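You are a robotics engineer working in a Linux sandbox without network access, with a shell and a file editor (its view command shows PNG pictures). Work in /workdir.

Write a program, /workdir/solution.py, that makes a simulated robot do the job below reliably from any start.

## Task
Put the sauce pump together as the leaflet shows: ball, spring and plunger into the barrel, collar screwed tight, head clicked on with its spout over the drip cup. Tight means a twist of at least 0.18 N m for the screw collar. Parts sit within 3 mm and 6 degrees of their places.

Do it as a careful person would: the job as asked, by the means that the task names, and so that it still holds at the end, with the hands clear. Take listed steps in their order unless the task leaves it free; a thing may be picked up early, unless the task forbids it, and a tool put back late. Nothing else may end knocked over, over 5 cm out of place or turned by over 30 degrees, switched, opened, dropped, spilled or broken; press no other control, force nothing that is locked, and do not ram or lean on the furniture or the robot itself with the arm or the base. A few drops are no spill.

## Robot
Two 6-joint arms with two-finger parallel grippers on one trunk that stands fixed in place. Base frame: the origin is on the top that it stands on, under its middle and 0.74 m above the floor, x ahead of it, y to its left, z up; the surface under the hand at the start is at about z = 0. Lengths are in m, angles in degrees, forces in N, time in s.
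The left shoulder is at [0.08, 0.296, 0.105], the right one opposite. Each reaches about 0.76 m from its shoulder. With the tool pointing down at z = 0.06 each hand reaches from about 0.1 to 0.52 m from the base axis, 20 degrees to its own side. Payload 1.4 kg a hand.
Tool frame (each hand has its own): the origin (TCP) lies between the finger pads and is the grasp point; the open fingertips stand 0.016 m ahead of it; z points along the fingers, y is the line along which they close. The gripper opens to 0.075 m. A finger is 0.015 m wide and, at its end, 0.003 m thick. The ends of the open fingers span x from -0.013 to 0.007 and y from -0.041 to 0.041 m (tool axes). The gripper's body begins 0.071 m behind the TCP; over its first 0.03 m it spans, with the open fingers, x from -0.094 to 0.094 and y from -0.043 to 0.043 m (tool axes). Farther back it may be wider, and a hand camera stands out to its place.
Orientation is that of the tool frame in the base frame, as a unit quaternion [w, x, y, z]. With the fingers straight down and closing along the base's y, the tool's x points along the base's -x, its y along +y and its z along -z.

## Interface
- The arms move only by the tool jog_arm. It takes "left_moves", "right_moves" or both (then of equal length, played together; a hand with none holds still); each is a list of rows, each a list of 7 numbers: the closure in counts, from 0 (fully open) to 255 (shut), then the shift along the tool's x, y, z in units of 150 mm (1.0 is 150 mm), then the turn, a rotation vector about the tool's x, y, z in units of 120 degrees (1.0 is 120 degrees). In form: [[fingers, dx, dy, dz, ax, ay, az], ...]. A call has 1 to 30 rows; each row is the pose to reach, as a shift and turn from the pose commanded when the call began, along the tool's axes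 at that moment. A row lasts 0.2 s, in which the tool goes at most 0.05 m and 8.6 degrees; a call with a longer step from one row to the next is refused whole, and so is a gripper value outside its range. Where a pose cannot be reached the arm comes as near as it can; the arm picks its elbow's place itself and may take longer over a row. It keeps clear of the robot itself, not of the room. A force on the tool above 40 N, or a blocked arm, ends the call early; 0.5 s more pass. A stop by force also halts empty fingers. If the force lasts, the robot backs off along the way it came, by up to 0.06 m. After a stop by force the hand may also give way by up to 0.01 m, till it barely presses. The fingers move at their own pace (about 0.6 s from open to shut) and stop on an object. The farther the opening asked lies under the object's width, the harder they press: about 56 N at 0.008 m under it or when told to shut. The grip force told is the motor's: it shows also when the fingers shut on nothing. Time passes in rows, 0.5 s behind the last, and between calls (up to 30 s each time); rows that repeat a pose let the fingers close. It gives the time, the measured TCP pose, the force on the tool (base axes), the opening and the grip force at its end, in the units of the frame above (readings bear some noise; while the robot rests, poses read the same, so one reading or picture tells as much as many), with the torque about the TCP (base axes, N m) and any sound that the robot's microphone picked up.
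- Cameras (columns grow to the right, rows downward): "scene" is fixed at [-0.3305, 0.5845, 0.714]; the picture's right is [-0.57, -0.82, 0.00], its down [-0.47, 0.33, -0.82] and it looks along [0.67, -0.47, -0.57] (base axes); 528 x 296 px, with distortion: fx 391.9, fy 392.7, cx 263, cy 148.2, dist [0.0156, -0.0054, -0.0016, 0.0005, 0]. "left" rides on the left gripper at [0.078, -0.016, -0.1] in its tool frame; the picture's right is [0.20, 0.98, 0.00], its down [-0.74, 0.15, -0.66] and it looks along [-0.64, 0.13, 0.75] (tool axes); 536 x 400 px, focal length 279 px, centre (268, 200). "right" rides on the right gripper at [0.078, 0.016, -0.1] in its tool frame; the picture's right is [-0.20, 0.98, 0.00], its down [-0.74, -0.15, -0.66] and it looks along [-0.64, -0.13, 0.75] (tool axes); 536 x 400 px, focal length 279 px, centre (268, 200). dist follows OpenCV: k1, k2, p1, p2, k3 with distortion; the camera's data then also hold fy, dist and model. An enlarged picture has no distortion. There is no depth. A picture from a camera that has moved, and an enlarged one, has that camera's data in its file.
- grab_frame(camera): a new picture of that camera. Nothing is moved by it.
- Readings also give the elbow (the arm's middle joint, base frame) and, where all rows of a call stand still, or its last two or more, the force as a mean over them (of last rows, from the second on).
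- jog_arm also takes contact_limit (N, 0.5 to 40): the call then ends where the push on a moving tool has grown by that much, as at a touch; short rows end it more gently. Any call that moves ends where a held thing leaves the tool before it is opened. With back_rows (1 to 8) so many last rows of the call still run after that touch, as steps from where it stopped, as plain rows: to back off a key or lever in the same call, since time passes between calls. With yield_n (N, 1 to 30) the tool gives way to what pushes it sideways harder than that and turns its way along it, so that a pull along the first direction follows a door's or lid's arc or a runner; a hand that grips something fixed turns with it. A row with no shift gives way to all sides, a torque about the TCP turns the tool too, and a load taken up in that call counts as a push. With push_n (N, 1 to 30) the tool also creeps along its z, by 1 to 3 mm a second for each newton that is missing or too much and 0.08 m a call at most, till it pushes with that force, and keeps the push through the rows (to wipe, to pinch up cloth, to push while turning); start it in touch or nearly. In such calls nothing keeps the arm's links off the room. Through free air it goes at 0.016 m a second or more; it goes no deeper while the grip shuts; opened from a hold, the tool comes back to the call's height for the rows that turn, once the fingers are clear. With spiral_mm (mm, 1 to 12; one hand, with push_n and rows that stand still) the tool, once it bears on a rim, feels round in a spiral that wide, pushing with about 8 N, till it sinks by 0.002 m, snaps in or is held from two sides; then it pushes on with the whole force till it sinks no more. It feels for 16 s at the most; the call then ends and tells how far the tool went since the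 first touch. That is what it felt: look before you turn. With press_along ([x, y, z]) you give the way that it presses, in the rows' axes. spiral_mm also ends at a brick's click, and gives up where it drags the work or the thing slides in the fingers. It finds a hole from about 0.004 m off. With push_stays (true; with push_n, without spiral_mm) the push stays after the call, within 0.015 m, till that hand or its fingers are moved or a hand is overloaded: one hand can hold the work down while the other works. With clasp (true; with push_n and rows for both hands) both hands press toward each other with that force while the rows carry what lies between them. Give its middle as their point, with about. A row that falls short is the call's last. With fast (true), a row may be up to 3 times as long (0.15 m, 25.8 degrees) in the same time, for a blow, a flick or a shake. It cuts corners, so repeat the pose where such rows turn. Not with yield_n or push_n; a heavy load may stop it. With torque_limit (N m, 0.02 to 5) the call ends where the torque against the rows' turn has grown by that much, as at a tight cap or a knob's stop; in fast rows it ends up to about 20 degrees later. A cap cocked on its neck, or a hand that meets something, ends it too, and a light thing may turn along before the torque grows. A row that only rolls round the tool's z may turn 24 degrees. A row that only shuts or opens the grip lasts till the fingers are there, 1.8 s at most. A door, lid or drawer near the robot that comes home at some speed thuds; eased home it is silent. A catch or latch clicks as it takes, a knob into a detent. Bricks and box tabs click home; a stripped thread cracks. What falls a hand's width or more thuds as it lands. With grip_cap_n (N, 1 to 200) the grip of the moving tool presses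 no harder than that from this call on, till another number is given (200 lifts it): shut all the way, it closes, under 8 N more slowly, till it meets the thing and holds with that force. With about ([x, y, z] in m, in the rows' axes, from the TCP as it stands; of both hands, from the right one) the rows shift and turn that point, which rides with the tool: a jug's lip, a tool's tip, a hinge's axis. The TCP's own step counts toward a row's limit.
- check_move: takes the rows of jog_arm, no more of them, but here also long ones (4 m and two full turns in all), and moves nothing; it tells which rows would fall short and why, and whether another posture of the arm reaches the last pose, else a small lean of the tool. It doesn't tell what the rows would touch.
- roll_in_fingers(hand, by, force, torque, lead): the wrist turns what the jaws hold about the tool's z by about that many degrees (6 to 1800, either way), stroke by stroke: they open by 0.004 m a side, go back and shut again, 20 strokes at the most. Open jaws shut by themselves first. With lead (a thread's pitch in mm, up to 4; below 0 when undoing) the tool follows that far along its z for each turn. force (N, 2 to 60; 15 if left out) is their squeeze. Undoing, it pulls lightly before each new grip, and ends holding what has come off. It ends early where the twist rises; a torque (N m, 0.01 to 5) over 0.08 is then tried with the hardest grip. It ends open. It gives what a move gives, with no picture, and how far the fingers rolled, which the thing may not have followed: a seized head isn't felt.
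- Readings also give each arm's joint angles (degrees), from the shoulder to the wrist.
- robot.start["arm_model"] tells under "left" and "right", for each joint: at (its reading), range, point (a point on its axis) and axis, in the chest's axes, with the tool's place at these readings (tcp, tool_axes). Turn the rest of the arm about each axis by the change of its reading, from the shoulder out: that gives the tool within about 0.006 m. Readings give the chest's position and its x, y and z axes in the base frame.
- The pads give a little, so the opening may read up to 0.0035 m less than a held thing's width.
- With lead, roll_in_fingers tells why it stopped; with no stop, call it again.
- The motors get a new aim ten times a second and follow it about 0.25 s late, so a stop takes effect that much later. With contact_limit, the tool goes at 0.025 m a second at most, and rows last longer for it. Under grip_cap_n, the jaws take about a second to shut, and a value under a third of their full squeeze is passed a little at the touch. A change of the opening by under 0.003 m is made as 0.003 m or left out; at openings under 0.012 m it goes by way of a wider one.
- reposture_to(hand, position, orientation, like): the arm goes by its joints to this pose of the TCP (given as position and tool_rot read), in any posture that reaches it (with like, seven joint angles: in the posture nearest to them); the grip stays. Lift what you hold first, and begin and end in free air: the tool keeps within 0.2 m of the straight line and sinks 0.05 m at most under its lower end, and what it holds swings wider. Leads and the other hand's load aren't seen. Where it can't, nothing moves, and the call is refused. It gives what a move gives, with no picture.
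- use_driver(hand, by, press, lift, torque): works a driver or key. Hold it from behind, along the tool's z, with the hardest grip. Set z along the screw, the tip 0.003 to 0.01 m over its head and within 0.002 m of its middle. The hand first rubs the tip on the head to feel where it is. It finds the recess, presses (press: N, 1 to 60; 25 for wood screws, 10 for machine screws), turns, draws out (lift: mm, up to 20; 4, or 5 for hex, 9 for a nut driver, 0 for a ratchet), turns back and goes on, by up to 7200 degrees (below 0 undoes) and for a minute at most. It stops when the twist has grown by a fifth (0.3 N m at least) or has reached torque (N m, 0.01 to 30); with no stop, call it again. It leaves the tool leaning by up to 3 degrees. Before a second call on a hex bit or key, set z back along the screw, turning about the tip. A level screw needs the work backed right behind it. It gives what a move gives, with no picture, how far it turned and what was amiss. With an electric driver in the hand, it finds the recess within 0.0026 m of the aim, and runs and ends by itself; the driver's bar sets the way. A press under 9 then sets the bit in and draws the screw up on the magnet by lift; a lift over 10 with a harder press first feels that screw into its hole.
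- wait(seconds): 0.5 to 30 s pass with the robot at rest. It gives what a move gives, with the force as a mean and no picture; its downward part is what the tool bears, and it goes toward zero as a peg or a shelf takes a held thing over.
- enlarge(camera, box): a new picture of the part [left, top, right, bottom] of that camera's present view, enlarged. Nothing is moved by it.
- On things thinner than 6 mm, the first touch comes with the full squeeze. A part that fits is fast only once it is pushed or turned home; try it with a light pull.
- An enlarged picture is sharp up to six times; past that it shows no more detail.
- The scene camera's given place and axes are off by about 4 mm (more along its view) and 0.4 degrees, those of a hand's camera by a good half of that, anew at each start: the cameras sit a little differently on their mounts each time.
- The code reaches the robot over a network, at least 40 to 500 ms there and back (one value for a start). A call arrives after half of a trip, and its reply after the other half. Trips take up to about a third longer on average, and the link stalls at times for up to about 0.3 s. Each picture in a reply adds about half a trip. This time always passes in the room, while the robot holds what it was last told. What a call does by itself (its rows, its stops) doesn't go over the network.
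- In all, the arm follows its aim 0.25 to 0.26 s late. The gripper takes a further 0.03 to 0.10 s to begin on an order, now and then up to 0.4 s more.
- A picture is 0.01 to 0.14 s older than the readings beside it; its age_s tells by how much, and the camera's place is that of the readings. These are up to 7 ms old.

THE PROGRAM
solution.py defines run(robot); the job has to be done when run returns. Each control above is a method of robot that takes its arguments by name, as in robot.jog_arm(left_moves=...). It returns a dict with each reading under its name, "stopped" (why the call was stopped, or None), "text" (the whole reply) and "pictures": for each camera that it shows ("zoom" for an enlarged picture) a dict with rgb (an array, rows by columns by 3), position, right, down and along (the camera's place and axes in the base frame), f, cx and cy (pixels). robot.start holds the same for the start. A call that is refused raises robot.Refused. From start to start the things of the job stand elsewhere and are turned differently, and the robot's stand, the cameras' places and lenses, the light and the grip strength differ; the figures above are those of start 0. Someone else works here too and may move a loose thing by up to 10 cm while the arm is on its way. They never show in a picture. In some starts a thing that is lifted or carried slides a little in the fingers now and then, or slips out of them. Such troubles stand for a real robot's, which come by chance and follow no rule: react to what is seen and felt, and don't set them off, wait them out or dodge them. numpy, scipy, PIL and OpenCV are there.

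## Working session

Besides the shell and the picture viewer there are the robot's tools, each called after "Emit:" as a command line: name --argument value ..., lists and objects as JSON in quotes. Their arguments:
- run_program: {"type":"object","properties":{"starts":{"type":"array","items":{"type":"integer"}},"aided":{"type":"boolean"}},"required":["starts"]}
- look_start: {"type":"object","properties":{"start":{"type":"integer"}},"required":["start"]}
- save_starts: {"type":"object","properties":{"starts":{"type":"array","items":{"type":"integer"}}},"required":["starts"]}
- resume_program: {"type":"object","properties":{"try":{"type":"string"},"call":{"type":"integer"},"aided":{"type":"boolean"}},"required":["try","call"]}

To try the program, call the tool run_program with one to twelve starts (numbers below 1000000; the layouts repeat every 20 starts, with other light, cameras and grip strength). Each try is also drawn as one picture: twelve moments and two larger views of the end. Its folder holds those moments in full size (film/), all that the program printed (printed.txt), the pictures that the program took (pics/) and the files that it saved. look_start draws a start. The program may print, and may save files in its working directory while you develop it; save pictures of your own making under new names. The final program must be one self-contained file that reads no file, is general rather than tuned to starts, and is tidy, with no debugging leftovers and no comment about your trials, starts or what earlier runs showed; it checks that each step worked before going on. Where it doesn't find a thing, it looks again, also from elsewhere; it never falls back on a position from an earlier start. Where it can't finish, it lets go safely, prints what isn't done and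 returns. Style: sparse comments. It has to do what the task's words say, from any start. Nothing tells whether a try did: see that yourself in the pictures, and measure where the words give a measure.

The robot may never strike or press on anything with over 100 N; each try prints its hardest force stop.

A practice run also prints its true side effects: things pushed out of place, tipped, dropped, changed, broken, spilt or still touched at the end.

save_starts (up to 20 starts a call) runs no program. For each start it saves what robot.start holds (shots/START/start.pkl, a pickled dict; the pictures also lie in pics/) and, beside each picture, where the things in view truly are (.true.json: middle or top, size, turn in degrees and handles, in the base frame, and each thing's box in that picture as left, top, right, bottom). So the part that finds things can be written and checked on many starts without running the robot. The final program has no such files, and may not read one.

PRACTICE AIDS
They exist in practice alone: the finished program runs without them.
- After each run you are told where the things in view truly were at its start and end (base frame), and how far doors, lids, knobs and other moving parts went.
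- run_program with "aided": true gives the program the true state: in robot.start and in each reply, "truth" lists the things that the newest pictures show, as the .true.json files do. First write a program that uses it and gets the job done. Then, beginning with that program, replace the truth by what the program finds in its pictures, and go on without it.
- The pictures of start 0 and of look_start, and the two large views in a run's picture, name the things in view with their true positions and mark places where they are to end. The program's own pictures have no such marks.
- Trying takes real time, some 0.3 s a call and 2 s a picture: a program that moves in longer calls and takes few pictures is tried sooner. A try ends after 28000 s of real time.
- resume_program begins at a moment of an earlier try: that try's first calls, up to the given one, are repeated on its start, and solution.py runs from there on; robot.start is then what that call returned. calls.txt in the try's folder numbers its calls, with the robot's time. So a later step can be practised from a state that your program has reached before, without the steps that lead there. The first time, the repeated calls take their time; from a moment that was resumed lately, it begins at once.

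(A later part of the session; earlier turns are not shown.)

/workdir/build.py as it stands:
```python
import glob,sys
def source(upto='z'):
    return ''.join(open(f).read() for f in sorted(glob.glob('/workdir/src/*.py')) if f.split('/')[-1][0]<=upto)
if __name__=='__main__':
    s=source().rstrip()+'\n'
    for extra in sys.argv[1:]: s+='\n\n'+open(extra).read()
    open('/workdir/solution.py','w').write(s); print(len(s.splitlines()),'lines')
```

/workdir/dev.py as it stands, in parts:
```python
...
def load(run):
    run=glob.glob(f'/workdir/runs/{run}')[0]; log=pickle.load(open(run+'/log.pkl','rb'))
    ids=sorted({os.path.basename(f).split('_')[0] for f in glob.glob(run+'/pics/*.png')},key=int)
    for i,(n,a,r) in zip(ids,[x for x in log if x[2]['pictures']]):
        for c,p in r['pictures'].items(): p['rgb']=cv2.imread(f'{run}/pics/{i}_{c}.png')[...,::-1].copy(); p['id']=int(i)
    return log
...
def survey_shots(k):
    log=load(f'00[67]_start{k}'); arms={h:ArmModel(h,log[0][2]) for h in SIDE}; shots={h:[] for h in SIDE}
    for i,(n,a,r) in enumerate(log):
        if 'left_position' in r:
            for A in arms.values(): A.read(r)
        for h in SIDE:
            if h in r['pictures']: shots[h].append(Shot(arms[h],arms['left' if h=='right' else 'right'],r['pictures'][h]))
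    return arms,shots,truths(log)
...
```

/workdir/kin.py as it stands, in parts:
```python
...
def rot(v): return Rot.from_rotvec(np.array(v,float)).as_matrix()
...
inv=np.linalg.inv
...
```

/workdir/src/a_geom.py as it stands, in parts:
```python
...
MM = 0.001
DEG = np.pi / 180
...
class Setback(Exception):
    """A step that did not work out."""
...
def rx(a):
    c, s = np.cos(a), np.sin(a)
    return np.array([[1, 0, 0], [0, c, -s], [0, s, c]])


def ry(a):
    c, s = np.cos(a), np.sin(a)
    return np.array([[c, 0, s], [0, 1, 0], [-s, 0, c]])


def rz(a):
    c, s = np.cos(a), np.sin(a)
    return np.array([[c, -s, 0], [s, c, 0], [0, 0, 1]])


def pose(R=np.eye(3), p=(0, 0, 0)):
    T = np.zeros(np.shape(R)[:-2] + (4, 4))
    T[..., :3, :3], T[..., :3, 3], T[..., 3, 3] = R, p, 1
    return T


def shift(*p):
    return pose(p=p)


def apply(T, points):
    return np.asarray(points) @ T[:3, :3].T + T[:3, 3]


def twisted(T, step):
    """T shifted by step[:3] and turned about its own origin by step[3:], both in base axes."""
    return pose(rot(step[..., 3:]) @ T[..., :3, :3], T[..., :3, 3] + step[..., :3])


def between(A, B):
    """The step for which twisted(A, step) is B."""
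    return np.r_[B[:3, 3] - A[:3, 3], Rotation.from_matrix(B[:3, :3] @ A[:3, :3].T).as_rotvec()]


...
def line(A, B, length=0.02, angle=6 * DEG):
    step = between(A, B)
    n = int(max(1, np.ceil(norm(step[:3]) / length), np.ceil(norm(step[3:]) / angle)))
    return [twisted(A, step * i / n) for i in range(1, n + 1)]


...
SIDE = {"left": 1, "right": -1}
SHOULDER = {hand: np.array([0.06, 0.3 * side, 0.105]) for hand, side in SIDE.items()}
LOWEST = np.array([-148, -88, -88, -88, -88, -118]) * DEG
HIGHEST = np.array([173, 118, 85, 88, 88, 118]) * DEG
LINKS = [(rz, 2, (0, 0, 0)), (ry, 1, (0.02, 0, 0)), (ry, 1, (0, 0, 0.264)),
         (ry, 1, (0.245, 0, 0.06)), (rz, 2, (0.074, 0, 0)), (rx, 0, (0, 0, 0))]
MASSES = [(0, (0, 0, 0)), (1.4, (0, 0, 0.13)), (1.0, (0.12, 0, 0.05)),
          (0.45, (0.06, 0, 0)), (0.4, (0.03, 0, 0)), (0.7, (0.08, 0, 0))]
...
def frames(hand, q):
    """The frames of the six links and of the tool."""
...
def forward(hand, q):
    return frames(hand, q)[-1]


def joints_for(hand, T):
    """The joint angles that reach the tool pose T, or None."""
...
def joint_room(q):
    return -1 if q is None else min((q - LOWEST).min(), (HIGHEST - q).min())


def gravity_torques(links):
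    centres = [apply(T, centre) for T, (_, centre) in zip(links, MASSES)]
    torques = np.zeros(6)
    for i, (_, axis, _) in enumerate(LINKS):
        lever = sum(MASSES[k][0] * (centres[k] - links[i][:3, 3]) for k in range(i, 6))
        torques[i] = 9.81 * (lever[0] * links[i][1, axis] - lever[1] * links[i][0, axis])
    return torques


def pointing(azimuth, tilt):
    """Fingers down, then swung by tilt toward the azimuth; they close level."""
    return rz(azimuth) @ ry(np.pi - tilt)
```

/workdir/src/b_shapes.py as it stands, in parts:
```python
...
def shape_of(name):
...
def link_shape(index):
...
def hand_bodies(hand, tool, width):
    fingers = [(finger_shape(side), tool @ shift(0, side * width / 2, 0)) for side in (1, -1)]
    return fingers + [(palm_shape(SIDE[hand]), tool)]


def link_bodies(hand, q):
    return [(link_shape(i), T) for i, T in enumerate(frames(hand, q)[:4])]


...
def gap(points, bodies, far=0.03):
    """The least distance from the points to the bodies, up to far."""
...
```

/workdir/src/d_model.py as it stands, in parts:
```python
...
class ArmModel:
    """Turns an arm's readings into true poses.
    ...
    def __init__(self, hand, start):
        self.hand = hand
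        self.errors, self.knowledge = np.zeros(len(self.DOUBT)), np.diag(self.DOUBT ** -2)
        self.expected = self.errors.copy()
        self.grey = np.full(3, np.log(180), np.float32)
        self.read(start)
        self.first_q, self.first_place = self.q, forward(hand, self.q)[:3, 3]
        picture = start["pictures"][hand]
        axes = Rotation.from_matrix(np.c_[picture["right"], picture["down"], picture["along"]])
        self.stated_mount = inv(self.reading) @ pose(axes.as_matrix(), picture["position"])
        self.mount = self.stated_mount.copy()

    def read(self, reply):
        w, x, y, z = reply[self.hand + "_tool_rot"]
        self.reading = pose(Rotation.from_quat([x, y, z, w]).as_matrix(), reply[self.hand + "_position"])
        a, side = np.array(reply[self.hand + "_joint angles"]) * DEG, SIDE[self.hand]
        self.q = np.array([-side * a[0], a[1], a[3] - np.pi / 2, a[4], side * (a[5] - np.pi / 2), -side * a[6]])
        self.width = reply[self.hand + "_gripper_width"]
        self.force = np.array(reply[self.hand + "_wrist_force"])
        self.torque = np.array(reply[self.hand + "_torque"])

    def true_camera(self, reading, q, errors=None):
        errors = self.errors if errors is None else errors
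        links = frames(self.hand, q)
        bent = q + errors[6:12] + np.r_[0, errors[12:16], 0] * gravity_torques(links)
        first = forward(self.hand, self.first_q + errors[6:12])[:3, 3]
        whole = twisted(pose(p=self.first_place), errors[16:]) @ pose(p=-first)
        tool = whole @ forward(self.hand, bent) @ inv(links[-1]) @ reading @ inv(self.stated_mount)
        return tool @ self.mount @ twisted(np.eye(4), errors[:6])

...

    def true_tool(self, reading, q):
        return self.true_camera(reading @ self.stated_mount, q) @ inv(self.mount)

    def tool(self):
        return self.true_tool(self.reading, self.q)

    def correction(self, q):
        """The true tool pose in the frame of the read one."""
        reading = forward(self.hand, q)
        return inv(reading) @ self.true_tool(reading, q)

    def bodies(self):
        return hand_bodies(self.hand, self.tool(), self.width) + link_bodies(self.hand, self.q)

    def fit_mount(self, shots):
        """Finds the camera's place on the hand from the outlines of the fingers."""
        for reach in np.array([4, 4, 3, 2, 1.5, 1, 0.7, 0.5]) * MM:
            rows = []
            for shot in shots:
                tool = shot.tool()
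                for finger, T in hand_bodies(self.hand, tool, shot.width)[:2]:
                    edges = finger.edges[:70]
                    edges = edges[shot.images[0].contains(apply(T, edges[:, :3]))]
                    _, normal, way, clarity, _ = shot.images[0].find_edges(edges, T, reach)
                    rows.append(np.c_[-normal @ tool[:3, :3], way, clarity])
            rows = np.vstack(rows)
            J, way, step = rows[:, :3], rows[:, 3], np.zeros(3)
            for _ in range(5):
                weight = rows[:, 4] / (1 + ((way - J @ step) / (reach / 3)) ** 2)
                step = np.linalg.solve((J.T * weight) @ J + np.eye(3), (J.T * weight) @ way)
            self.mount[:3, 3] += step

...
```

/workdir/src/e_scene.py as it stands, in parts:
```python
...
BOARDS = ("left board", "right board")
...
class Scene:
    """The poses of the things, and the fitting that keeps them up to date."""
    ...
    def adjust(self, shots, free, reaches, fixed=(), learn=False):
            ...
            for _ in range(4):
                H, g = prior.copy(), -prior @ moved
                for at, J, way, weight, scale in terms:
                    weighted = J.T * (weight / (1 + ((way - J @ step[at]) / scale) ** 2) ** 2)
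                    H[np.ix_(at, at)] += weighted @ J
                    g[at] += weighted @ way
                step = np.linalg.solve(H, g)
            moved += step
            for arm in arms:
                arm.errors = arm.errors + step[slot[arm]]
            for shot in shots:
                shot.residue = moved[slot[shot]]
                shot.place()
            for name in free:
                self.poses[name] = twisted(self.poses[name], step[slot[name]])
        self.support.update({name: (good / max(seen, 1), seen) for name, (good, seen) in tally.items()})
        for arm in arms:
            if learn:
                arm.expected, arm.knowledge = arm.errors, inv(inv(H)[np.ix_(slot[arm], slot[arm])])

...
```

```bash
cd /workdir && cat > u11.py <<'E'
from dev import *
from scipy.optimize import least_squares
def data(run,h):
    log=pickle.load(open(glob.glob(f'runs/{run}')[0]+'/log.pkl','rb')); A=ArmModel(h,log[0][2]); C=np.eye(4); out=[]; first=A.reading; qp=joints_for(h,A.reading)
    for n,a,r in log[1:]:
        if n=='jog_arm':
            A.read(r)
            if h+'_moves' in a:
                w=np.array(a[h+'_moves'][-1]); C=C@pose(rot(w[4:]*120*DEG),w[1:4]*.15); q=joints_for(h,A.reading); out.append((C,q,q-qp,gravity_torques(frames(h,q)))); qp=q
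    return first,out
for run,h in (('006_start0','right'),('006_start0','left'),('006_start3','right'),('007_start19','left')):
    first,D=data(run,h); dq=np.array([d[2] for d in D]); tau=np.array([d[3] for d in D]); sg=np.sign(dq)*(abs(dq)>1*DEG)
    def err(x): return np.array([joints_for(h,twisted(first,x[:6])@d[0])-d[1] for d in D])
    def res(x): return np.r_[((err(x)-sg*x[6:12]-tau*x[12:])*(sg!=0)).ravel(),x[:6]*.01,x[12:]*.01]
    x=least_squares(res,np.zeros(18)).x
    print(run,h,'cmd0',twisted(first,x[:6])[:3,3]*1000,'play',np.degrees(x[6:12]),'sag/Nm',np.degrees(x[12:]),'rms',np.degrees(res(x)[:-12].reshape(-1,6).std(0)))
    if h=='right' and '0' in run[-1]: print(np.c_[np.degrees(dq).round(),np.degrees(err(x)).round(2)])
E
python3 u11.py
```

```text
006_start0 right cmd0 [ 393.66 -292.86  116.42] play [0.21 0.58 0.56 0.67 0.88 0.41] sag/Nm [-0.    0.07 -0.1   2.5  -0.   -0.  ] rms [0.13 0.18 0.06 0.02 0.   0.  ]
[[  0.   -11.    -0.    -1.    -0.    -0.     0.38  -0.17  -0.6    0.2   -0.1    0.11]
 [ -0.    -7.     6.     0.    -1.     0.     0.04  -0.11   0.05   1.31   0.13  -0.56]
 [ 28.     1.    -1.     1.     0.    -0.     0.11   1.16  -1.24   1.47   0.65  -0.51]
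 [ 24.     1.    -1.     0.     0.    -1.    -0.01   1.1   -2.01   1.5    0.96  -0.32]
 [ 15.   -24.    28.     2.    -0.    -1.     0.47  -0.64   0.15   0.87   1.     0.05]
 [-35.    -2.     2.    -0.    -1.     0.    -0.14   0.02  -0.1    0.67   1.15  -0.04]
 [-52.     0.    -0.    -0.    -0.     1.    -0.27   0.47  -0.1    0.9    0.77  -0.49]
 [ 22.    -0.    -6.    -7.    23.   -49.     0.25   0.24  -1.1    0.5    0.88  -0.41]]
006_start0 left cmd0 [387.07 222.27 144.39] play [0.28 0.61 0.63 0.43 0.46 0.28] sag/Nm [-0.   -0.01 -0.17  0.03 -0.05  0.  ] rms [0.21 0.24 0.1  0.07 0.06 0.24]
006_start3 right cmd0 [ 393.33 -298.21  119.08] play [0.2  0.75 0.48 0.31 0.12 0.36] sag/Nm [-0.   -0.03  0.11 -0.99 -0.    0.  ] rms [0.25 0.34 0.09 0.05 0.   0.13]
007_start19 left cmd0 [399.35 288.04 121.84] play [0.37 0.36 0.12 0.64 1.79 0.03] sag/Nm [ 0.   -0.01 -0.15  0.34  0.    0.  ] rms [0.04 0.19 0.26 0.03 0.   0.17]
```

```bash
cd /workdir && cat > x1.py <<'E'
def run(robot):
    A=ArmModel('right',robot.start); h='right'; st={'aim':A.reading.copy()}
    def go(poses,fingers=0,**k):
        B=inv(st['aim']); rows=[[fingers,*map(float,(B@P)[:3,3]/.15),*map(float,Rotation.from_matrix((B@P)[:3,:3]).as_rotvec()/(120*DEG))] for P in poses]
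        r=robot.jog_arm(right_moves=rows,**k); A.read(r); st['aim']=poses[-1]; return r
    Q=lambda:joints_for(h,A.reading@A.stated_mount@inv(A.stated_mount))
    np.set_printoptions(precision=2,suppress=True,linewidth=200)
    T=pose(pointing(0,30*DEG),(.45,-.33,.2)); go(line(st['aim'],T)); q0=joints_for(h,T); print('err',np.degrees(Q()-q0))
    seq=[.3,.6,.9,1.2,1.5,1.8,1.5,1.2,.9,.6,.3,0,-.3,-.6,-.9,-1.2,-.9,-.6,-.3,0,.3,.6]
    out=[]
    for d in seq: go([forward(h,q0+d*DEG)]); out.append(np.degrees(Q()-q0))
    print(np.array(seq)); print(np.array(out).T)
    for s in (1,-1,1):
        go([forward(h,q0+s*3*DEG)]*2)
        go([forward(h,q0+a*DEG) for a in(-1.5,-1.5,1.2,1.2,-.9,-.9,.6,.6,-.3,-.3,0)]); print('dither',np.degrees(Q()-q0))
    for s in (1,-1):
        go([forward(h,q0+s*3*DEG)]*2); go([T]); print('plain',np.degrees(Q()-q0),end=' '); A.read(robot.wait(seconds=2)); print(np.degrees(Q()-q0))
    T=pose(pointing(0,20*DEG),(.45,-.33,.04)); go(line(st['aim'],T),255); z=.04
    for i in range(22):
        z-=.003; P=T.copy(); P[2,3]=z; r=go([P]*3,255); print(round(z*1e3),A.reading[:3,3]*1000,A.force,r['stopped'])
        if A.force[2]>25: break
    go(line(st['aim'],T),255); print(A.reading[:3,3]*1000,A.force)
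    P=T.copy(); P[2,3]=-.01; r=go(line(T,P,.003),255,contact_limit=4); print(A.reading[:3,3]*1000,A.force,r['stopped']); 
    st['aim']=A.reading.copy(); r=go([A.reading]*3,255); print(A.reading[:3,3]*1000,A.force)
    r=go([st['aim']]*10,255,push_n=10,press_along=[float(x) for x in -A.reading[2,:3]]); print(A.reading[:3,3]*1000,A.force,r['stopped'],[ (k,v) for k,v in r.items() if not k.startswith(('left_','right_','chest','text','pictures'))])
    st['aim']=A.reading.copy(); r=go([A.reading]*3,255); print(A.reading[:3,3]*1000,A.force)
    go(line(st['aim'],T),255); print(A.reading[:3,3]*1000,A.force)
E
python3 build.py x1.py
```

```text
975 lines
```

Emit:
run_program --starts '[13]'

```text
start 13: the program crashed; ended at 22 s after 25 calls; force stops 0; side effects: none; picture: runs/008_start13/film.png
truly, at the start (base frame, m): sauce pump jar middle [0.308, 0.053, 0.054], turned -89.0 degrees; square pump lid middle [0.225, 0.214, 0.026], turned 46.0 degrees; pump barrel middle [0.377, 0.202, 0.071], turned -89.0 degrees; valve ball middle [0.395, -0.14, 0.027], turned -90.0 degrees; pump spring middle [0.295, -0.132, 0.039], turned -116.0 degrees; pump plunger middle [0.375, 0.286, 0.078], turned -89.0 degrees; portion ring middle [0.437, -0.137, 0.012], turned -93.0 degrees; drip cup middle [0.243, -0.1, 0.024], turned -90.0 degrees; screw collar middle [0.406, -0.234, 0.025], turned 48.0 degrees; spout head middle [0.29, -0.185, 0.022], turned -90.0 degrees; left pump board middle [0.316, 0.242, 0.02], turned -89.0 degrees; sauce pump leaflet middle [0.581, 0.319, 0.133], turned -94.0 degrees; right pump board middle [0.315, -0.14, 0.016], turned -90.0 degrees; napkin middle [0.399, -0.529, 0.021], its own corners [[0.52, -0.515, 0.001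], [0.462, -0.596, 0.001], [0.266, -0.547, 0.001], [0.421, -0.435, 0.015]], 26% lying open
truly, at the end (base frame, m): sauce pump jar middle [0.308, 0.053, 0.054], turned -89.0 degrees; square pump lid middle [0.225, 0.214, 0.026], turned 46.0 degrees; pump barrel middle [0.377, 0.202, 0.071], turned -89.0 degrees; valve ball middle [0.395, -0.14, 0.027], turned -90.0 degrees; pump spring middle [0.295, -0.132, 0.039], turned -116.0 degrees; pump plunger middle [0.375, 0.286, 0.078], turned -89.0 degrees; portion ring middle [0.437, -0.137, 0.012], turned -93.0 degrees; drip cup middle [0.243, -0.1, 0.024], turned -90.0 degrees; spout head middle [0.29, -0.185, 0.022], turned -90.0 degrees; left pump board middle [0.316, 0.242, 0.02], turned -89.0 degrees; sauce pump leaflet middle [0.581, 0.319, 0.133], turned -94.0 degrees; right pump board middle [0.315, -0.14, 0.016], turned -90.0 degrees; napkin middle [0.399, -0.529, 0.021], its own corners [[0.52, -0.515, 0.001], [0.462, -0.596, 0.001], [0.266, -0.547, 0.001], [0.421, -0.435, 0.015]], 26% lying open
err [ 0.26  0.78 -0.65  0.78 -0.28  0.05]
[ 0.3  0.6  0.9  1.2  1.5  1.8  1.5  1.2  0.9  0.6  0.3  0.  -0.3 -0.6 -0.9 -1.2 -0.9 -0.6 -0.3  0.   0.3  0.6]
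[[ 0.23  0.49  0.7   1.01  1.3   1.57  1.51  1.3   1.2   0.94  0.52  0.35 -0.06 -0.36 -0.52 -0.95 -0.92 -0.76 -0.52 -0.28  0.06  0.24]
 [ 0.61  0.66  0.6   0.8   0.86  1.15  1.27  1.26  1.18  1.22  1.03  0.87  0.59  0.21 -0.05 -0.32 -0.4  -0.32 -0.21 -0.27 -0.15  0.12]
 [ 0.03  0.28  0.45  0.74  1.34  1.61  1.48  1.29  1.34  1.17  0.74  0.34 -0.05 -0.3  -0.54 -1.   -0.89 -0.99 -0.97 -0.76 -0.35  0.21]
 [ 0.41  0.48  0.63  0.86  0.89  1.3   1.54  1.52  1.19  1.06  0.75  0.56  0.39 -0.06 -0.35 -0.49 -0.6  -0.46 -0.35 -0.22  0.11  0.27]
 [ 0.17  0.27  0.32  0.99  1.1   1.54  1.42  1.52  1.16  0.82  0.88  0.06  0.07 -0.2  -1.02 -1.17 -0.92 -0.79 -0.67 -0.35 -0.08  0.37]
 [ 0.13  0.29  0.74  0.84  1.37  1.48  1.5   1.32  1.03  0.81  0.8   0.21 -0.06 -0.17 -0.66 -1.12 -1.13 -0.94 -0.44 -0.23 -0.07 -0.03]]
Traceback (most recent call last):
  File "solution.py", line 963, in run
    go([forward(h,q0+a*DEG) for a in(-1.5,-1.5,1.2,1.2,-.9,-.9,.6,.6,-.3,-.3,0)]); print('dither',np.degrees(Q()-q0))
    ~~^^^^^^^^^^^^^^^^^^^^^^^^^^^^^^^^^^^^^^^^^^^^^^^^^^^^^^^^^^^^^^^^^^^^^^^^^^^
  File "solution.py", line 953, in go
    r=robot.jog_arm(right_moves=rows,**k); A.read(r); st['aim']=poses[-1]; return r
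Refused: row 1 steps farther than a row can; nothing moved
```

```bash
cd /workdir && python3 - <<'E'
s=open('x1.py').read()
a=s.index("    seq=["); b=s.index("    T=pose(pointing(0,20*DEG)")
s=s[:a]+'''    E=lambda P:between(P,A.reading)*[1e3,1e3,1e3,57,57,57]
    for i in range(4): go([T]); print('same',E(T))
    for s in (1,-1,1):
        go([forward(h,q0+s*1.5*DEG)]*2)
        go([forward(h,q0+a*DEG) for a in(0,-1.2,-1.2,.9,.9,-.7,-.7,.5,.5,-.3,-.3,0)]); print('dither',np.degrees(Q()-q0),E(T))
    for s in (1,-1):
        go([forward(h,q0+s*1.5*DEG)]*2); go([T]); print('plain',np.degrees(Q()-q0),end=' '); A.read(robot.wait(seconds=2)); print(np.degrees(Q()-q0))
    for i in range(1,11):
        P=shift(0,0,-.003*i)@T; go([P]); print('down',E(P),A.force)
'''+s[b:]
open('x1.py','w').write(s)
E
python3 build.py x1.py
```

```text
975 lines
```

Emit:
run_program --starts '[13]' --aided true

```text
start 13: the program ran to its end; ended at 76 s after 56 calls; force stops 0; side effects: none; picture: runs/009_start13/film.png
truly, at the start (base frame, m): sauce pump jar middle [0.308, 0.053, 0.054], turned -89.0 degrees; square pump lid middle [0.225, 0.214, 0.026], turned 46.0 degrees; pump barrel middle [0.377, 0.202, 0.071], turned -89.0 degrees; valve ball middle [0.395, -0.14, 0.027], turned -90.0 degrees; pump spring middle [0.295, -0.132, 0.039], turned -116.0 degrees; pump plunger middle [0.375, 0.286, 0.078], turned -89.0 degrees; portion ring middle [0.437, -0.137, 0.012], turned -93.0 degrees; drip cup middle [0.243, -0.1, 0.024], turned -90.0 degrees; screw collar middle [0.406, -0.234, 0.025], turned 48.0 degrees; spout head middle [0.29, -0.185, 0.022], turned -90.0 degrees; left pump board middle [0.316, 0.242, 0.02], turned -89.0 degrees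; sauce pump leaflet middle [0.581, 0.319, 0.133], turned -94.0 degrees; right pump board middle [0.315, -0.14, 0.016], turned -90.0 degrees; napkin middle [0.399, -0.529, 0.021], its own corners [[0.52, -0.515, 0.001], [0.462, -0.596, 0.001], [0.266, -0.547, 0.001], [0.421, -0.435, 0.015]], 26% lying open
truly, at the end (base frame, m): sauce pump jar middle [0.308, 0.053, 0.054], turned -89.0 degrees; square pump lid middle [0.225, 0.214, 0.026], turned 46.0 degrees; pump barrel middle [0.377, 0.202, 0.071], turned -89.0 degrees; valve ball middle [0.395, -0.14, 0.027], turned -90.0 degrees; pump spring middle [0.295, -0.132, 0.039], turned -116.0 degrees; pump plunger middle [0.375, 0.286, 0.078], turned -89.0 degrees; portion ring middle [0.437, -0.137, 0.012], turned -93.0 degrees; drip cup middle [0.243, -0.1, 0.024], turned -90.0 degrees; screw collar middle [0.406, -0.234, 0.025], turned 48.0 degrees; spout head middle [0.29, -0.185, 0.022], turned -90.0 degrees; left pump board middle [0.316, 0.242, 0.02], turned -89.0 degrees; sauce pump leaflet middle [0.581, 0.319, 0.133], turned -94.0 degrees; napkin middle [0.399, -0.529, 0.021], its own corners [[0.52, -0.515, 0.001], [0.462, -0.596, 0.001], [0.266, -0.547, 0.001], [0.421, -0.435, 0.015]], 26% lying open; right pump board middle [0.315, -0.14, 0.016], turned -90.0 degrees
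ine, as far along as the tool got
[ 452.6 -330.9   18. ] [-0.6  0.4  0.1]
[ 452.8 -330.8   17.1] [ 0.1  0.3 11. ] None [('stopped', None), ('time', 73.6), ("right joints allow a turn about the tool's z of", [120.0, -110.0]), ('truth', [{'name': 'sauce pump jar', 'centre': [0.308, 0.053, 0.054], 'size': [0.125, 0.2, 0.108], 'yaw': -89.0, 'tilt': 0, 'foot_top_z': [0.0, 0.108]}, {'name': 'square pump lid', 'centre': [0.225, 0.214, 0.026], 'size': [0.114, 0.114, 0.034], 'yaw': 46.0, 'tilt': 0, 'foot_top_z': [0.009, 0.043]}, {'name': 'pump barrel', 'centre': [0.377, 0.202, 0.071], 'size': [0.039, 0.037, 0.119], 'yaw': -89.0, 'tilt': 0, 'foot_top_z': [0.011, 0.13]}, {'name': 'valve ball', 'centre': [0.395, -0.14, 0.027], 'size': [0.014, 0.014, 0.014], 'yaw': -90.0, 'tilt': 0, 'foot_top_z': [0.02, 0.034]}, {'name': 'pump spring', 'centre': [0.295, -0.132, 0.039], 'size': [0.023, 0.022, 0.06], 'yaw': -116.0, 'tilt': 0, 'foot_top_z': [0.009, 0.069]}, {'name': 'pump plunger', 'centre': [0.375, 0.286, 0.078], 'size': [0.023, 0.023, 0.113], 'yaw': -89.0, 'tilt': 0, 'foot_top_z': [0.021, 0.134]}, {'name': 'portion ring', 'centre': [0.437, -0.137, 0.012], 'size': [0.026, 0.025, 0.012], 'yaw': -93.0, 'tilt': 33, 'foot_top_z': [0.0, 0.024]}, {'name': 'drip cup', 'centre': [0.243, -0.1, 0.024], 'size': [0.052, 0.049, 0.03], 'yaw': -90.0, 'tilt': 0, 'foot_top_z': [0.009, 0.039]}, {'name': 'screw collar', 'centre': [0.406, -0.234, 0.025], 'size': [0.053, 0.05, 0.036], 'yaw': 48.0, 'tilt': 17, 'foot_top_z': [-0.003, 0.053]}, {'name': 'spout head', 'centre': [0.29, -0.185, 0.022], 'size': [0.038, 0.127, 0.028], 'yaw': -90.0, 'tilt': 3, 'foot_top_z': [0.004, 0.039]}, {'name': 'left pump board', 'centre': [0.316, 0.242, 0.02], 'size': [0.17, 0.23, 0.039], 'yaw': -89.0, 'tilt': 0, 'foot_top_z':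 [0.0, 0.039]}, {'name': 'sauce pump leaflet', 'centre': [0.581, 0.319, 0.133], 'size': [0.42, 0.193, 0.265], 'yaw': -94.0, 'tilt': 0, 'foot_top_z': [0.0, 0.265]}, {'name': 'napkin', 'centre': [0.399, -0.529, 0.021], 'corners': [[0.255, -0.554, 0.014], [0.465, -0.612, 0.001], [0.52, -0.515, 0.001], [0.344, -0.44, 0.006]], 'top_z': 0.067, 'own_corners': [[0.52, -0.515, 0.001], [0.462, -0.596, 0.001], [0.266, -0.547, 0.001], [0.421, -0.435, 0.015]], 'lies_open': 0.26}, {'name': 'right pump board', 'centre': [0.315, -0.14, 0.016], 'size': [0.17, 0.23, 0.031], 'yaw': -90.0, 'tilt': 0, 'foot_top_z': [0.0, 0.031]}])]
[ 452.8 -330.8   17.1] [-1.  -0.2 10.1]
[ 445.4 -330.    20.6] [-3.1  0.1 -1.2]
```

```bash
cd /workdir && cut -c1-220 runs/009_start13/printed.txt | head -50
```

```text
err [ 0.26  0.78 -0.65  0.78 -0.28  0.05]
same [ 0.    0.9  -2.4  -0.14  0.92  0.08]
same [ 0.    0.9  -2.4  -0.14  0.92  0.08]
same [ 0.    0.9  -2.4  -0.14  0.92  0.08]
same [ 0.    0.8  -2.5  -0.14  0.92  0.08]
dither [ 0.12  0.03 -0.03  0.2  -0.13 -0.15] [-0.6   0.4  -0.3  -0.17  0.2   0.19]
dither [ 0.12  0.02  0.02 -0.07 -0.03 -0.01] [ 0.3   0.7  -0.2  -0.03 -0.02  0.11]
dither [ 0.14  0.26 -0.17  0.24 -0.17 -0.04] [ 0.    0.4  -1.1  -0.14  0.34  0.08]
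plain [ 0.51  0.82  0.3   0.76 -0.02  0.35] [ 0.49  0.74  0.38  0.64 -0.01  0.33]
plain [-0.38 -0.7  -0.55 -0.69 -0.2  -0.4 ] [-0.36 -0.63 -0.6  -0.6  -0.22 -0.39]
down [ 0.1  -2.8   5.4  -0.55 -0.85 -0.15] [ 1.1 -0.6  2.4]
down [-0.8  -2.7   3.9  -0.47 -0.27 -0.01] [-0.3 -0.7  1.3]
down [-0.9  -2.3   1.9  -0.44 -0.02 -0.12] [ 1.2 -0.3  0.4]
down [-0.3  -2.4   1.5  -0.44 -0.02 -0.12] [ 3.6 -0.6  2.3]
down [-0.4  -2.7   0.4  -0.44  0.2  -0.12] [ 0.9 -0.7  0.9]
down [-0.1  -2.4   0.4  -0.44  0.34 -0.12] [ 1.1 -0.5  1.5]
down [-0.4  -2.2  -1.2  -0.33  0.45 -0.09] [ 1.8 -0.3  1.4]
down [ 0.   -2.5  -2.2  -0.33  0.56 -0.09] [ 1.2 -0.8  0.6]
down [ 0.4  -2.8  -1.5  -0.33  0.45 -0.09] [1.  0.2 0.5]
down [ 0.2  -2.3  -2.1  -0.33  0.56 -0.09] [ 2.  -0.5  2. ]
37 [ 451.1 -331.3   42.6] [ 0.3 -1.1  0.5] None
34 [ 451.3 -331.    40. ] [0.3 0.3 1.2] None
31 [ 452.  -331.2   36.9] [-0.6 -0.1  0.5] None
28 [ 451.  -331.2   34. ] [-0.4 -0.2  1.9] None
25 [ 451.6 -331.1   31.8] [-0.5 -1.   1.6] None
22 [ 451.4 -331.    28. ] [-0.5 -1.2  2. ] None
19 [ 451.5 -331.1   25. ] [ 0.6 -0.2  1.5] None
16 [ 452.  -331.    22.8] [ 0.1 -0.4  1.9] None
13 [ 451.2 -330.8   18.4] [ 0.1 -0.2  1. ] None
10 [ 451.3 -330.9   17.8] [-0.4  0.4  3.6] None
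7 [ 451.3 -330.9   17.6] [ 0.7 -0.6  5.6] None
4 [ 451.3 -330.9   17.4] [-0.7  0.3  5.9] None
1 [ 451.8 -330.9   17.3] [-0.9 -0.2  9. ] None
-2 [ 451.8 -330.9   17.1] [-0.1  0.3 11.8] None
-5 [ 451.7 -330.8   17. ] [-0.5 -0.6 11.8] None
-8 [ 451.7 -330.8   16.8] [-1.5 -0.6 14.4] None
-11 [ 451.6 -330.9   16.6] [-2.6  0.1 15.1] None
-14 [ 451.5 -330.8   16.4] [-3.1 -0.2 16.8] None
-17 [ 451.4 -331.1   16.3] [-3.5  1.1 18.8] None
-20 [ 451.3 -331.    16.1] [-4.6 -0.1 18.6] None
-23 [ 451.3 -331.1   15.7] [-5.2 -0.1 20.7] None
-26 [ 451.3 -330.8   15.5] [-6.8  0.4 21.1] None
[ 448.  -330.8   34.8] [-3.7  1.  -2.1]
[ 452.7 -331.    18.1] [0.9 0.  1.1] stopped in row 12 (right hand): the force on the tool changed by as much as was asked; the commanded pose now lies on the row's line, as far along as the tool got
[ 452.6 -330.9   18. ] [-0.6  0.4  0.1]
[ 452.8 -330.8   17.1] [ 0.1  0.3 11. ] None [('stopped', None), ('time', 73.6), ("right joints allow a turn about the tool's z of", [120.0, -110.0]), ('truth', [{'name': 'sauce pump jar', 'centre': [0.308, 0.053, 0.054]
[ 452.8 -330.8   17.1] [-1.  -0.2 10.1]
[ 445.4 -330.    20.6] [-3.1  0.1 -1.2]
```

```bash
cd /workdir && python3 - <<'E'
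s=open('src/a_geom.py').read()
a=s.index("def gravity_torques"); b=s.index("def pointing")
s=s[:a]+'''def jacobian(links, point):
    """The step of a point on the hand for a turn of each joint."""
    axes = np.array([T[:3, axis] for T, (_, axis, _) in zip(links, LINKS)])
    return np.r_[np.cross(axes, point - np.array(links)[:6, :3, 3]).T, axes.T]


def gravity_torques(links):
    return sum(9.81 * mass * jacobian(links, apply(links[i], centre))[2] * (np.arange(6) <= i)
               for i, (mass, centre) in enumerate(MASSES))


'''+s[b:]
open('src/a_geom.py','w').write(s)
s=open('src/d_model.py').read()
s=s.replace("bent = q + errors[6:12] + np.r_[0, errors[12:16], 0] * gravity_torques(links)","bent = q + errors[6:12] - np.r_[0, errors[12:16], 0] * gravity_torques(links)")
s=s.replace('''        first = forward(self.hand, self.first_q + errors[6:12])[:3, 3]
        whole = twisted(pose(p=self.first_place), errors[16:]) @ pose(p=-first)
        tool = whole @ forward(self.hand, bent) @ inv(links[-1]) @ reading @ inv(self.stated_mount)
''','''        tool = self.footing(errors) @ forward(self.hand, bent) @ inv(links[-1]) @ reading @ inv(self.stated_mount)
''')
s=s.replace('''    def true_camera(self''','''    def footing(self, errors):
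        first = forward(self.hand, self.first_q + errors[6:12])[:3, 3]
        return twisted(pose(p=self.first_place), errors[16:]) @ pose(p=-first)

    def true_camera(self''')
a=s.index("        a, side = np.array(reply"); b=s.index("        self.width = reply")
s=s[:a]+"        self.q = joints_for(self.hand, self.reading)\n"+s[b:]
a=s.index("    def true_tool"); b=s.index("    def fit_mount")
s=s[:a]+'''    def tool(self):
        return self.true_camera(self.reading @ self.stated_mount, self.q) @ inv(self.mount)

    def bodies(self):
        return hand_bodies(self.hand, self.tool(), self.width) + link_bodies(self.frames(self.q))

    def refresh(self):
        """Updates the quick model that planning uses."""
        sag = np.r_[0, self.errors[12:16], 0] * gravity_torques(frames(self.hand, self.q))
        self.offsets, self.foot = self.errors[6:12] - sag, self.footing(self.errors)
        self.unfoot = inv(self.foot)
        self.tip = inv(self.foot @ forward(self.hand, self.q + self.offsets)) @ self.tool()
        self.untip = inv(self.tip)

    def frames(self, q):
        links = self.foot @ np.array(frames(self.hand, q + self.offsets))
        links[-1] = links[-1] @ self.tip
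        return links

    def joints(self, T):
        q = joints_for(self.hand, self.unfoot @ T @ self.untip)
        return None if q is None else q - self.offsets

'''+s[b:]
s=s.replace('''        self.mount = self.stated_mount.copy()
''','''        self.mount = self.stated_mount.copy()
        self.refresh()
''')
open('src/d_model.py','w').write(s)
s=open('src/b_shapes.py').read()
s=s.replace('''def link_bodies(hand, q):
    return [(link_shape(i), T) for i, T in enumerate(frames(hand, q)[:4])]
''','''def link_bodies(links):
    return [(link_shape(i), T) for i, T in enumerate(links[:4])]


def skin_of(bodies):
    return np.vstack([apply(T, shape.skin) for shape, T in bodies])
''')
open('src/b_shapes.py','w').write(s)
s=open('src/e_scene.py').read()
s=s.replace('''        for arm in arms:
            if learn:
''','''        for arm in arms:
            arm.refresh()
            if learn:
''')
open('src/e_scene.py','w').write(s)
E
cat > src/f_arm.py <<'E'
# ---------------------------------------------------------------- moving an arm

WIDEST = 0.075


class Arm(ArmModel):
    """Moves one soft arm by joint steps, making up for the friction in its joints."""
    PLAY = np.array([0.15, 0.45, 0.3, 0.35, 0.15, 0.2]) * DEG
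    STIFFNESS = np.array([80, 80, 80, 40, 10, 10.0])

    def __init__(self, robot, hand):
        super().__init__(hand, robot.start)
        self.robot, self.opening = robot, WIDEST
        self.aim, self.slack = self.q.copy(), np.zeros(6)
        self.held, self.grip = None, None

    def send(self, aims, **options):
        """Plays the commanded joint angles as rows."""
        closure = float(np.clip(255 * (1 - self.opening / WIDEST), 0, 255))
        poses, last = [], forward(self.hand, self.aim)
        for q in aims:
            poses += line(poses[-1] if poses else last, forward(self.hand, q), 0.045, 8 * DEG)
        for first in range(0, len(poses), 30):
            steps = [between(np.eye(4), inv(last) @ T) for T in poses[first:first + 30]]
            rows = [[closure, *(step / np.repeat([0.15, 120 * DEG], 3)).tolist()] for step in steps]
            self.reply = self.robot.jog_arm(**{self.hand + "_moves": rows}, **options)
            self.read(self.reply)
            last = poses[first + len(rows) - 1]
            if self.reply["stopped"]:
                self.aim, self.slack = self.q.copy(), np.zeros(6)
                raise Setback(f"the {self.hand} arm was stopped: {self.reply['stopped']}")
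        self.aim = aims[-1]

    def follow(self, path, lead=0, free=True):
        """Goes through the joint angles. In free air, what the arm trails by is taken for a fault of the aim."""
        aims, previous = [], self.q
        for q in path:
            self.slack = np.clip(self.slack + 3 * (q - previous), -self.PLAY, self.PLAY)
            aims.append(q + self.slack + lead)
            previous = q
        self.send(aims)
        if free:
            self.slack = np.clip(self.aim - self.q, -self.PLAY, self.PLAY)
            self.aim = self.q + self.slack

    def path_to(self, T, length=0.008):
        """Joint angles along the straight line to the true pose T."""
        self.refresh()
        path = [self.joints(P) for P in line(self.tool(), T, length, 4 * DEG)]
        if min(joint_room(q) for q in path) < 0:
            raise Setback(f"the {self.hand} arm cannot reach")
        return path

    def slide(self, T, length=0.008):
        self.follow(self.path_to(T, length))

    def settle(self, T, point=(0, 0, 0), within=0.5 * MM, tries=8):
        """Corrects until the given point of the tool frame lies where it would in T."""
        for _ in range(tries):
            tool = self.tool()
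            miss = apply(T, point) - apply(tool, point)
            twist = between(tool, T)[3:]
            if norm(miss * [1, 1, 0.5]) < within and norm(twist) < max(0.7 * DEG, within / 0.06):
                break
            J = jacobian(self.frames(self.q), apply(tool, point))
            step = np.linalg.solve(J, np.r_[miss, twist])
            step[3:] *= abs(step[3:]) > 0.3 * DEG
            step[:3] = np.linalg.solve(J[:3, :3], miss - J[:3, 3:] @ step[3:])
            self.follow([self.q + step])

    def lead_for(self, force, q, point=(0, 0, 0)):
        """How far the command has to lead the joints for the hand to push with this force."""
        links = self.frames(q)
        return jacobian(links, apply(links[-1], point))[:3].T @ force / self.STIFFNESS

    def relax(self):
        self.slack = np.zeros(6)
        self.send([self.q.copy()] * 2)

    def fingers(self, opening, force=None):
        self.opening = min(opening, WIDEST)
        self.send([self.aim] * 2, **({"grip_cap_n": force} if force else {}))


E
cat > src/g_plan.py <<'E'
# ---------------------------------------------------------------- planning

class Room:
    """How much room an arm has among the things."""

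    def __init__(self, arm, loose, close=()):
        """The fingers are meant to come near the close bodies and the table."""
        self.arm, self.loose, self.close = arm, list(loose), list(close)
        self.loose += [(link_shape(0), pose(p=SHOULDER[hand])) for hand in SIDE]

    def clearance(self, q, width, load=None):
        links = self.arm.frames(q)
        hand = hand_bodies(self.arm.hand, links[-1], width)
        fingers = skin_of(hand[:2])
        tips = (fingers - links[-1][:3, 3]) @ links[-1][:3, 2] > -0.02
        bulk = np.vstack([fingers[~tips], skin_of(hand[2:] + link_bodies(links)[2:])])
        fingers = fingers[tips]
        if load:
            fingers = np.vstack([fingers, apply(links[-1] @ load[1], load[0].skin)])
        near = min(gap(fingers, self.close), fingers[:, 2].min()) + 6 * MM * bool(self.close)
        return min(near, gap(fingers, self.loose), gap(bulk, self.loose + self.close), bulk[:, 2].min())


def route(room, start, goal, width, load, rng):
    """Corners of a clear path in joint space."""
    arm = room.arm
    ends = [(arm.frames(q)[-1][:3, 3], room.clearance(q, width, load) - 1 * MM) for q in (start, goal)]
    weights = np.array([0.4, 0.4, 0.35, 0.25, 0.2, 0.12])

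    def spare(q):
        place = arm.frames(q)[-1][:3, 3]
        need = min(0.016, *(least + 0.15 * norm(place - end) for end, least in ends))
        return room.clearance(q, width, load) - need

    def clear(a, b):
        length, gone = abs(b - a) @ weights + 1e-9, 0
        while gone < length:
            left = spare(b + (a - b) * gone / length)
            if left < 0:
                return False
            gone += left + 0.008
        return True

    def sample():
        q = start + (goal - start) * rng.uniform(-0.1, 1.1) + rng.normal(size=6) * np.array([15, 20, 20, 25, 12, 20]) * DEG
        return np.clip(q, LOWEST + 5 * DEG, HIGHEST - 5 * DEG)

    trees = [[[start]], [[goal]]]
    for attempt in range(400):
        own, other = trees[attempt % 2], trees[1 - attempt % 2]
        target = sample() if attempt else start
        branch = min(own, key=lambda b: abs(b[-1] - target) @ weights)
        target = branch[-1] + (target - branch[-1]) * min(1, 0.12 / (abs(target - branch[-1]) @ weights + 1e-9))
        if not clear(branch[-1], target):
            continue
        own.append(branch + [target])
        meeting = min(other, key=lambda b: abs(b[-1] - target) @ weights)
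        if clear(target, meeting[-1]):
            path = (own[-1] + meeting[::-1])[::-1 if attempt % 2 else 1]
            corners = [path.pop(0)]
            while path:
                far = next(i for i in reversed(range(len(path))) if i == 0 or clear(corners[-1], path[i]))
                corners.append(path[far])
                del path[:far + 1]
            return corners
    raise Setback(f"no clear way for the {arm.hand} arm")


class Handling:
    """How a part is held: its width, the heights on its axis that may lie at the pad's point, and the squeeze."""

    def __init__(self, width, heights, squeeze, pad=(-2, 0, 8), copies=24, length=None):
        self.width, self.heights, self.pad = width * MM, np.array(heights) * MM, np.array(pad) * MM
        self.squeeze, self.copies = squeeze, copies
        self.flips = [np.eye(4)] + ([pose(rx(np.pi), (0, 0, length * MM))] if length else [])

    def grasp(self, azimuth, tilt, height):
        return pose(pointing(azimuth, tilt), (0, 0, height)) @ pose(p=-self.pad)


HANDLING = {
    "lid": Handling(41, [26], 40, copies=4),
    "barrel": Handling(39, [115], 30),
    "ball": Handling(14, [7.5], 15, pad=(1.5, 0, 12)),
    "spring": Handling(22, [48, 40], 12, length=60),
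    "plunger": Handling(12, [70, 85], 25),
    "collar": Handling(52, [26, 30], 40),
    "ring": Handling(26, [10], 15, pad=(0, 0, 10), length=12),
    "head": Handling(38, [21], 50, copies=1),
    "cup": Handling(52, [21], 12),
}
TILTS = np.array([5, 12, 20, 26, 32, 38, 45, 52, 60, 70, 80, 90, 98]) * DEG
STANDOFF = 0.035


def raised(T, height):
    return shift(0, 0, height) @ T


def rate(room, stops):
    """The cost of going through the stops (tool pose, opening, load), or None if it cannot be done."""
    path = [room.arm.joints(T) for T, _, _ in stops]
    spare = min(joint_room(q) for q in path)
    if spare < 2.5 * DEG:
        return None
    clearance = 0.014
    for q, (_, width, load) in zip(path, stops):
        clearance = min(clearance, room.clearance(q, width, load))
        if clearance < 3.5 * MM:
            return None
    return 3 * DEG / min(spare, 15 * DEG) + 5 * MM / clearance + 0.3 * abs(path[0][4]) + 0.15 * abs(path[0][5])


class Move:
    """A way to take a part from where it is to a goal."""

    def __init__(self, cost, arm, start, take, goal, put, opening):
        self.cost, self.arm, self.opening = cost, arm, opening
        self.start, self.take, self.goal, self.put = start, take, goal, put


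def ways_to_take(arm, name, start, tilt, height, room, lift):
    """Maps the step of the azimuth to the cost and the opening."""
    handling, found = HANDLING[name], {}
    for k in range(24):
        tool = start @ handling.grasp(k * 15 * DEG, tilt, height)
        for extra in (0.022, 0.012):
            opening = min(handling.width + extra, WIDEST)
            cost = rate(room, [(raised(tool, h), opening, None) for h in (0, STANDOFF / 2, max(STANDOFF, lift))])
            if cost is not None:
                found[k] = cost + 8 * MM / extra, opening
                break
    return found


def ways_to_put(arm, name, goal, tilt, height, room, travel, steps):
    handling, found = HANDLING[name], {}
    for k in steps:
        tool = goal @ handling.grasp(k * 15 * DEG, tilt, height)
        stops = [(tool, handling.width + 0.01, None)] + [(raised(tool, h * travel), handling.width, None) for h in (0.5, 1)]
        cost = rate(room, stops)
        if cost is not None:
            found[k] = cost
    return found


def plan_move(arm, name, start, goal, taking, putting, lift, travel):
    """The cheapest grasp that serves at both ends, or None."""
    handling, best = HANDLING[name], None
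    stride = 24 // handling.copies
    for tilt, height, flip in itertools.product(TILTS, handling.heights, handling.flips):
        toll = 0.8 * tilt + 0.2 * (height != handling.heights[0])
        if best and toll + 1.4 > best.cost:
            break
        takes = ways_to_take(arm, name, start @ flip, tilt, height, taking, lift)
        steps = {(k + turn) % 24 for k in takes for turn in range(0, 24, stride)}
        puts = ways_to_put(arm, name, goal, tilt, height, putting, travel, steps)
        for (k, (cost, opening)), (j, more) in itertools.product(takes.items(), puts.items()):
            if (j - k) % stride == 0 and (not best or cost + more + toll < best.cost):
                grasps = [handling.grasp(i * 15 * DEG, tilt, height) for i in (k, j)]
                best = Move(cost + more + toll, arm, start @ flip, grasps[0], goal, grasps[1], opening)
    return best


E
cat > u12.py <<'E'
from dev import *
from multiprocessing import Pool
GOAL={'lid':(99,17),'barrel':(28+3,110),'ball':(147,12),'spring':(115,38),'plunger':(100,52),'collar':(115,104),'ring':(151,68),'head':(200,20),'cup':(8,15)}
def one(k):
    arms,al,t=survey_shots(k); poses,cal,res=pickle.load(open(f'v/fit{k}.pkl','rb')); S=Scene(); S.poses=poses
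    for h,A in arms.items(): A.mount=cal[h][1]; A.refresh()
    for n in('barrel','spring'):
        if n in t and norm(apply(poses[n],shape_of(n).middle)-t[n]['centre'])>.025 or k==8 and n=='barrel':
            R=np.eye(3) if t[n]['tilt']<5 else rz(90*DEG if n=='barrel' else 0)@ry(88*DEG); poses[n]=pose(R,t[n]['centre']-R@shape_of(n).middle)
    out=f'{k}:'; done=['jar']; t0=time.time()
    for n,(z,tr) in GOAL.items():
        goal=poses['jar']@shift(0,-.101*(n=='cup'),z*MM); out+=' '+n[:3]
        for h,A in arms.items():
            close=[*BOARDS,n]; take=Room(A,S.bodies(*close),[(shape_of(x),poses[x]) for x in close])
            put=Room(A,S.bodies(n,*done),[(shape_of(x),poses[x]) for x in done])
            m=plan_move(A,n,poses[n],goal,take,put,.045,tr*MM)
            if m: out+=f' {h[0].upper()}{np.degrees(np.arccos(-m.take[2,2])):.0f}/{m.cost:.1f}'
        out+=';'; poses[n]=goal if n not in('ball','spring') else poses['jar']@shift(0,0,.04); done.append(n)
    return out+f' {time.time()-t0:.0f}s'
if __name__=='__main__':
    for o in Pool(2).imap(one,map(int,sys.argv[1:])): print(o,flush=True)
E
time python3 u12.py $(seq 0 19)
```

```text
0: lid L5/1.9 R38/2.5; bar L32/2.1 R60/2.6; bal L26/2.8 R20/2.6; spr L70/3.7 R90/4.5; plu L26/1.9 R60/2.4; col L38/2.4 R45/2.2; rin L45/2.7 R26/2.7; hea L52/3.9 R26/2.8; cup L38/2.8 R38/2.4; 9s
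1: lid L20/2.2 R12/2.0; bar L60/2.8; bal L45/3.5 R12/2.5; spr R90/3.7; plu L32/2.1 R38/2.1; col L38/2.3 R45/2.2; rin R32/2.4; hea L45/2.7 R26/2.1; cup L38/2.9 R38/2.9; 8s
2: lid L12/1.9 R26/2.3; bar L32/2.1 R80/3.2; bal L26/3.0 R20/3.2; spr L38/2.4 R26/2.2; plu L26/2.0 R60/2.4; col L45/2.2 R45/2.2; rin L26/2.5 R32/2.7; hea L38/2.2 R32/2.3; cup R52/2.8; 9s
3: lid L20/2.1 R12/1.9; bar L38/2.1 R32/2.1; bal L45/3.6 R12/2.5; spr R70/3.6; plu L32/2.1 R38/2.1; col L38/2.7 R38/2.2; rin R26/2.4; hea L45/2.7 R26/2.2; cup L38/2.7 R32/3.7; 9s
4: lid L12/2.2 R12/2.0; bar L32/2.1 R32/2.1; bal L45/3.5 R12/2.5; spr R98/5.7; plu L26/2.0 R38/2.1; col L38/2.9 R38/2.2; rin L45/3.1 R26/2.4; hea L45/3.1 R26/2.1; cup L38/2.9 R38/2.4; 8s
5: lid L5/1.9 R20/2.1; bar L52/2.8; bal L32/3.0 R20/2.6; spr L26/2.2 R26/2.2; plu L26/2.0 R60/2.4; col L45/2.2 R45/2.2; rin L70/3.6 R26/2.7; hea; cup L38/3.0 R38/2.8; 9s
6: lid L12/2.0 R32/2.4; bar L60/2.8; bal L38/3.2 R20/2.6; spr L52/3.3 R26/2.2; plu L26/2.0 R45/2.2; col L38/2.4 R45/2.2; rin R32/2.7; hea L38/2.5 R32/2.2; cup L38/2.4 R45/2.4; 8s
7: lid L5/2.0 R5/1.9; bar L32/2.1 R32/2.1; bal L32/3.0 R12/2.4; spr L52/3.1 R20/2.1; plu L26/2.0 R45/2.2; col L38/2.6 R45/2.2; rin R26/2.5; hea R38/3.3; cup L38/3.3 R38/3.1; 10s
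8: lid L20/2.1 R12/1.9; bar L60/2.7; bal L45/3.5 R20/2.6; spr R20/2.1; plu L32/2.1 R38/2.1; col L45/2.6 R45/2.2; rin R26/2.5; hea R32/2.3; cup L38/2.4 R38/2.5; 8s
9: lid L12/2.0 R20/2.1; bar L32/2.0 R45/2.3; bal L20/2.8 R20/2.8; spr L32/2.3 R26/2.2; plu L26/2.0 R52/2.3; col L32/2.4 R45/2.1; rin L52/2.9 R32/2.6; hea L45/2.9 R32/2.6; cup L38/2.4 R38/2.4; 10s
10: lid L5/1.9; bar L38/2.9; bal L12/2.6 R32/3.0; spr L20/2.2 R32/2.3; plu L26/2.0 R70/2.5; col L38/2.7 R45/2.3; rin L26/2.7 R38/2.8; hea L26/2.1 R38/2.2; cup L38/2.6 R38/2.6; 11s
11: lid L12/1.9 R20/2.0; bar L32/2.1 R45/2.3; bal L45/4.0 R20/2.8; spr L32/2.3 R26/2.2; plu L26/2.0 R45/2.2; col L52/2.4 R38/2.2; rin R32/2.7; hea; cup L38/2.4 R38/2.4; 8s
12: lid L12/2.0 R12/2.0; bar L32/2.1 R32/2.1; bal L32/3.1 R20/2.6; spr L26/2.7 R20/2.2; plu L26/2.0 R45/2.2; col L38/2.6 R45/2.2; rin L45/2.8 R26/2.5; hea L45/2.4 R32/2.3; cup L38/2.5 R38/2.6; 10s
13: lid L12/1.9 R26/2.2; bar L32/2.1 R45/2.3; bal L26/2.9 R26/2.8; spr L20/2.1 R26/2.3; plu L26/2.0 R60/2.4; col L60/2.4 R45/2.3; rin L70/3.3 R38/2.7; hea L32/2.0 R32/2.2; cup L38/2.4 R45/2.4; 9s
14: lid L5/1.8 R38/2.6; bar L32/2.1 R80/3.0; bal L26/2.9 R20/2.6; spr R98/3.7; plu L26/2.0 R60/2.4; col L45/2.4 R45/2.2; rin L26/2.7 R26/2.6; hea; cup L38/3.4 R52/3.7; 10s
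15: lid L5/1.8 R45/2.8; bar L70/2.9; bal L20/2.9 R20/2.8; spr L20/2.1 R26/2.2; plu L26/2.0 R70/2.6; col L38/2.5 R38/2.2; rin R60/3.3; hea; cup L38/3.5 R45/2.9; 10s
16: lid L5/1.9 R38/2.5; bar L38/2.9; bal L20/2.7 R26/2.9; spr L26/2.2 R32/2.3; plu L26/2.0 R60/2.4; col L45/2.7 R38/2.2; rin L26/2.5 R32/2.7; hea L26/2.1 R38/2.2; cup L38/2.4 R38/2.4; 11s
17: lid L5/2.0 R26/2.2; bar L32/2.0 R38/2.2; bal L20/2.7 R20/2.6; spr R90/4.5; plu L26/2.0 R52/2.3; col L38/2.5 R38/2.2; rin L38/2.9 R26/2.7; hea L26/2.0 R32/2.2; cup L38/2.4 R38/2.5; 10s
18: lid L5/1.8 R52/3.1; bar L32/2.1 R70/2.9; bal L12/2.5 R32/3.0; spr L90/5.8; plu L26/2.0 R80/3.2; col L32/2.5 R45/2.4; rin L26/2.7 R38/3.3; hea L32/2.0 R38/2.1; cup L38/2.5 R38/2.4; 11s
19: lid L5/2.0 R32/2.3; bar L32/2.1 R60/2.5; bal L20/2.7 R20/2.7; spr L20/2.6 R26/2.2; plu L26/2.0 R52/2.3; col L45/2.2 R45/2.2; rin L70/3.4 R32/2.7; hea L26/2.0 R32/2.2; cup L38/2.7 R38/2.6; 10s
real	1m35.800s
user	3m9.608s
sys	0m0.388s
```

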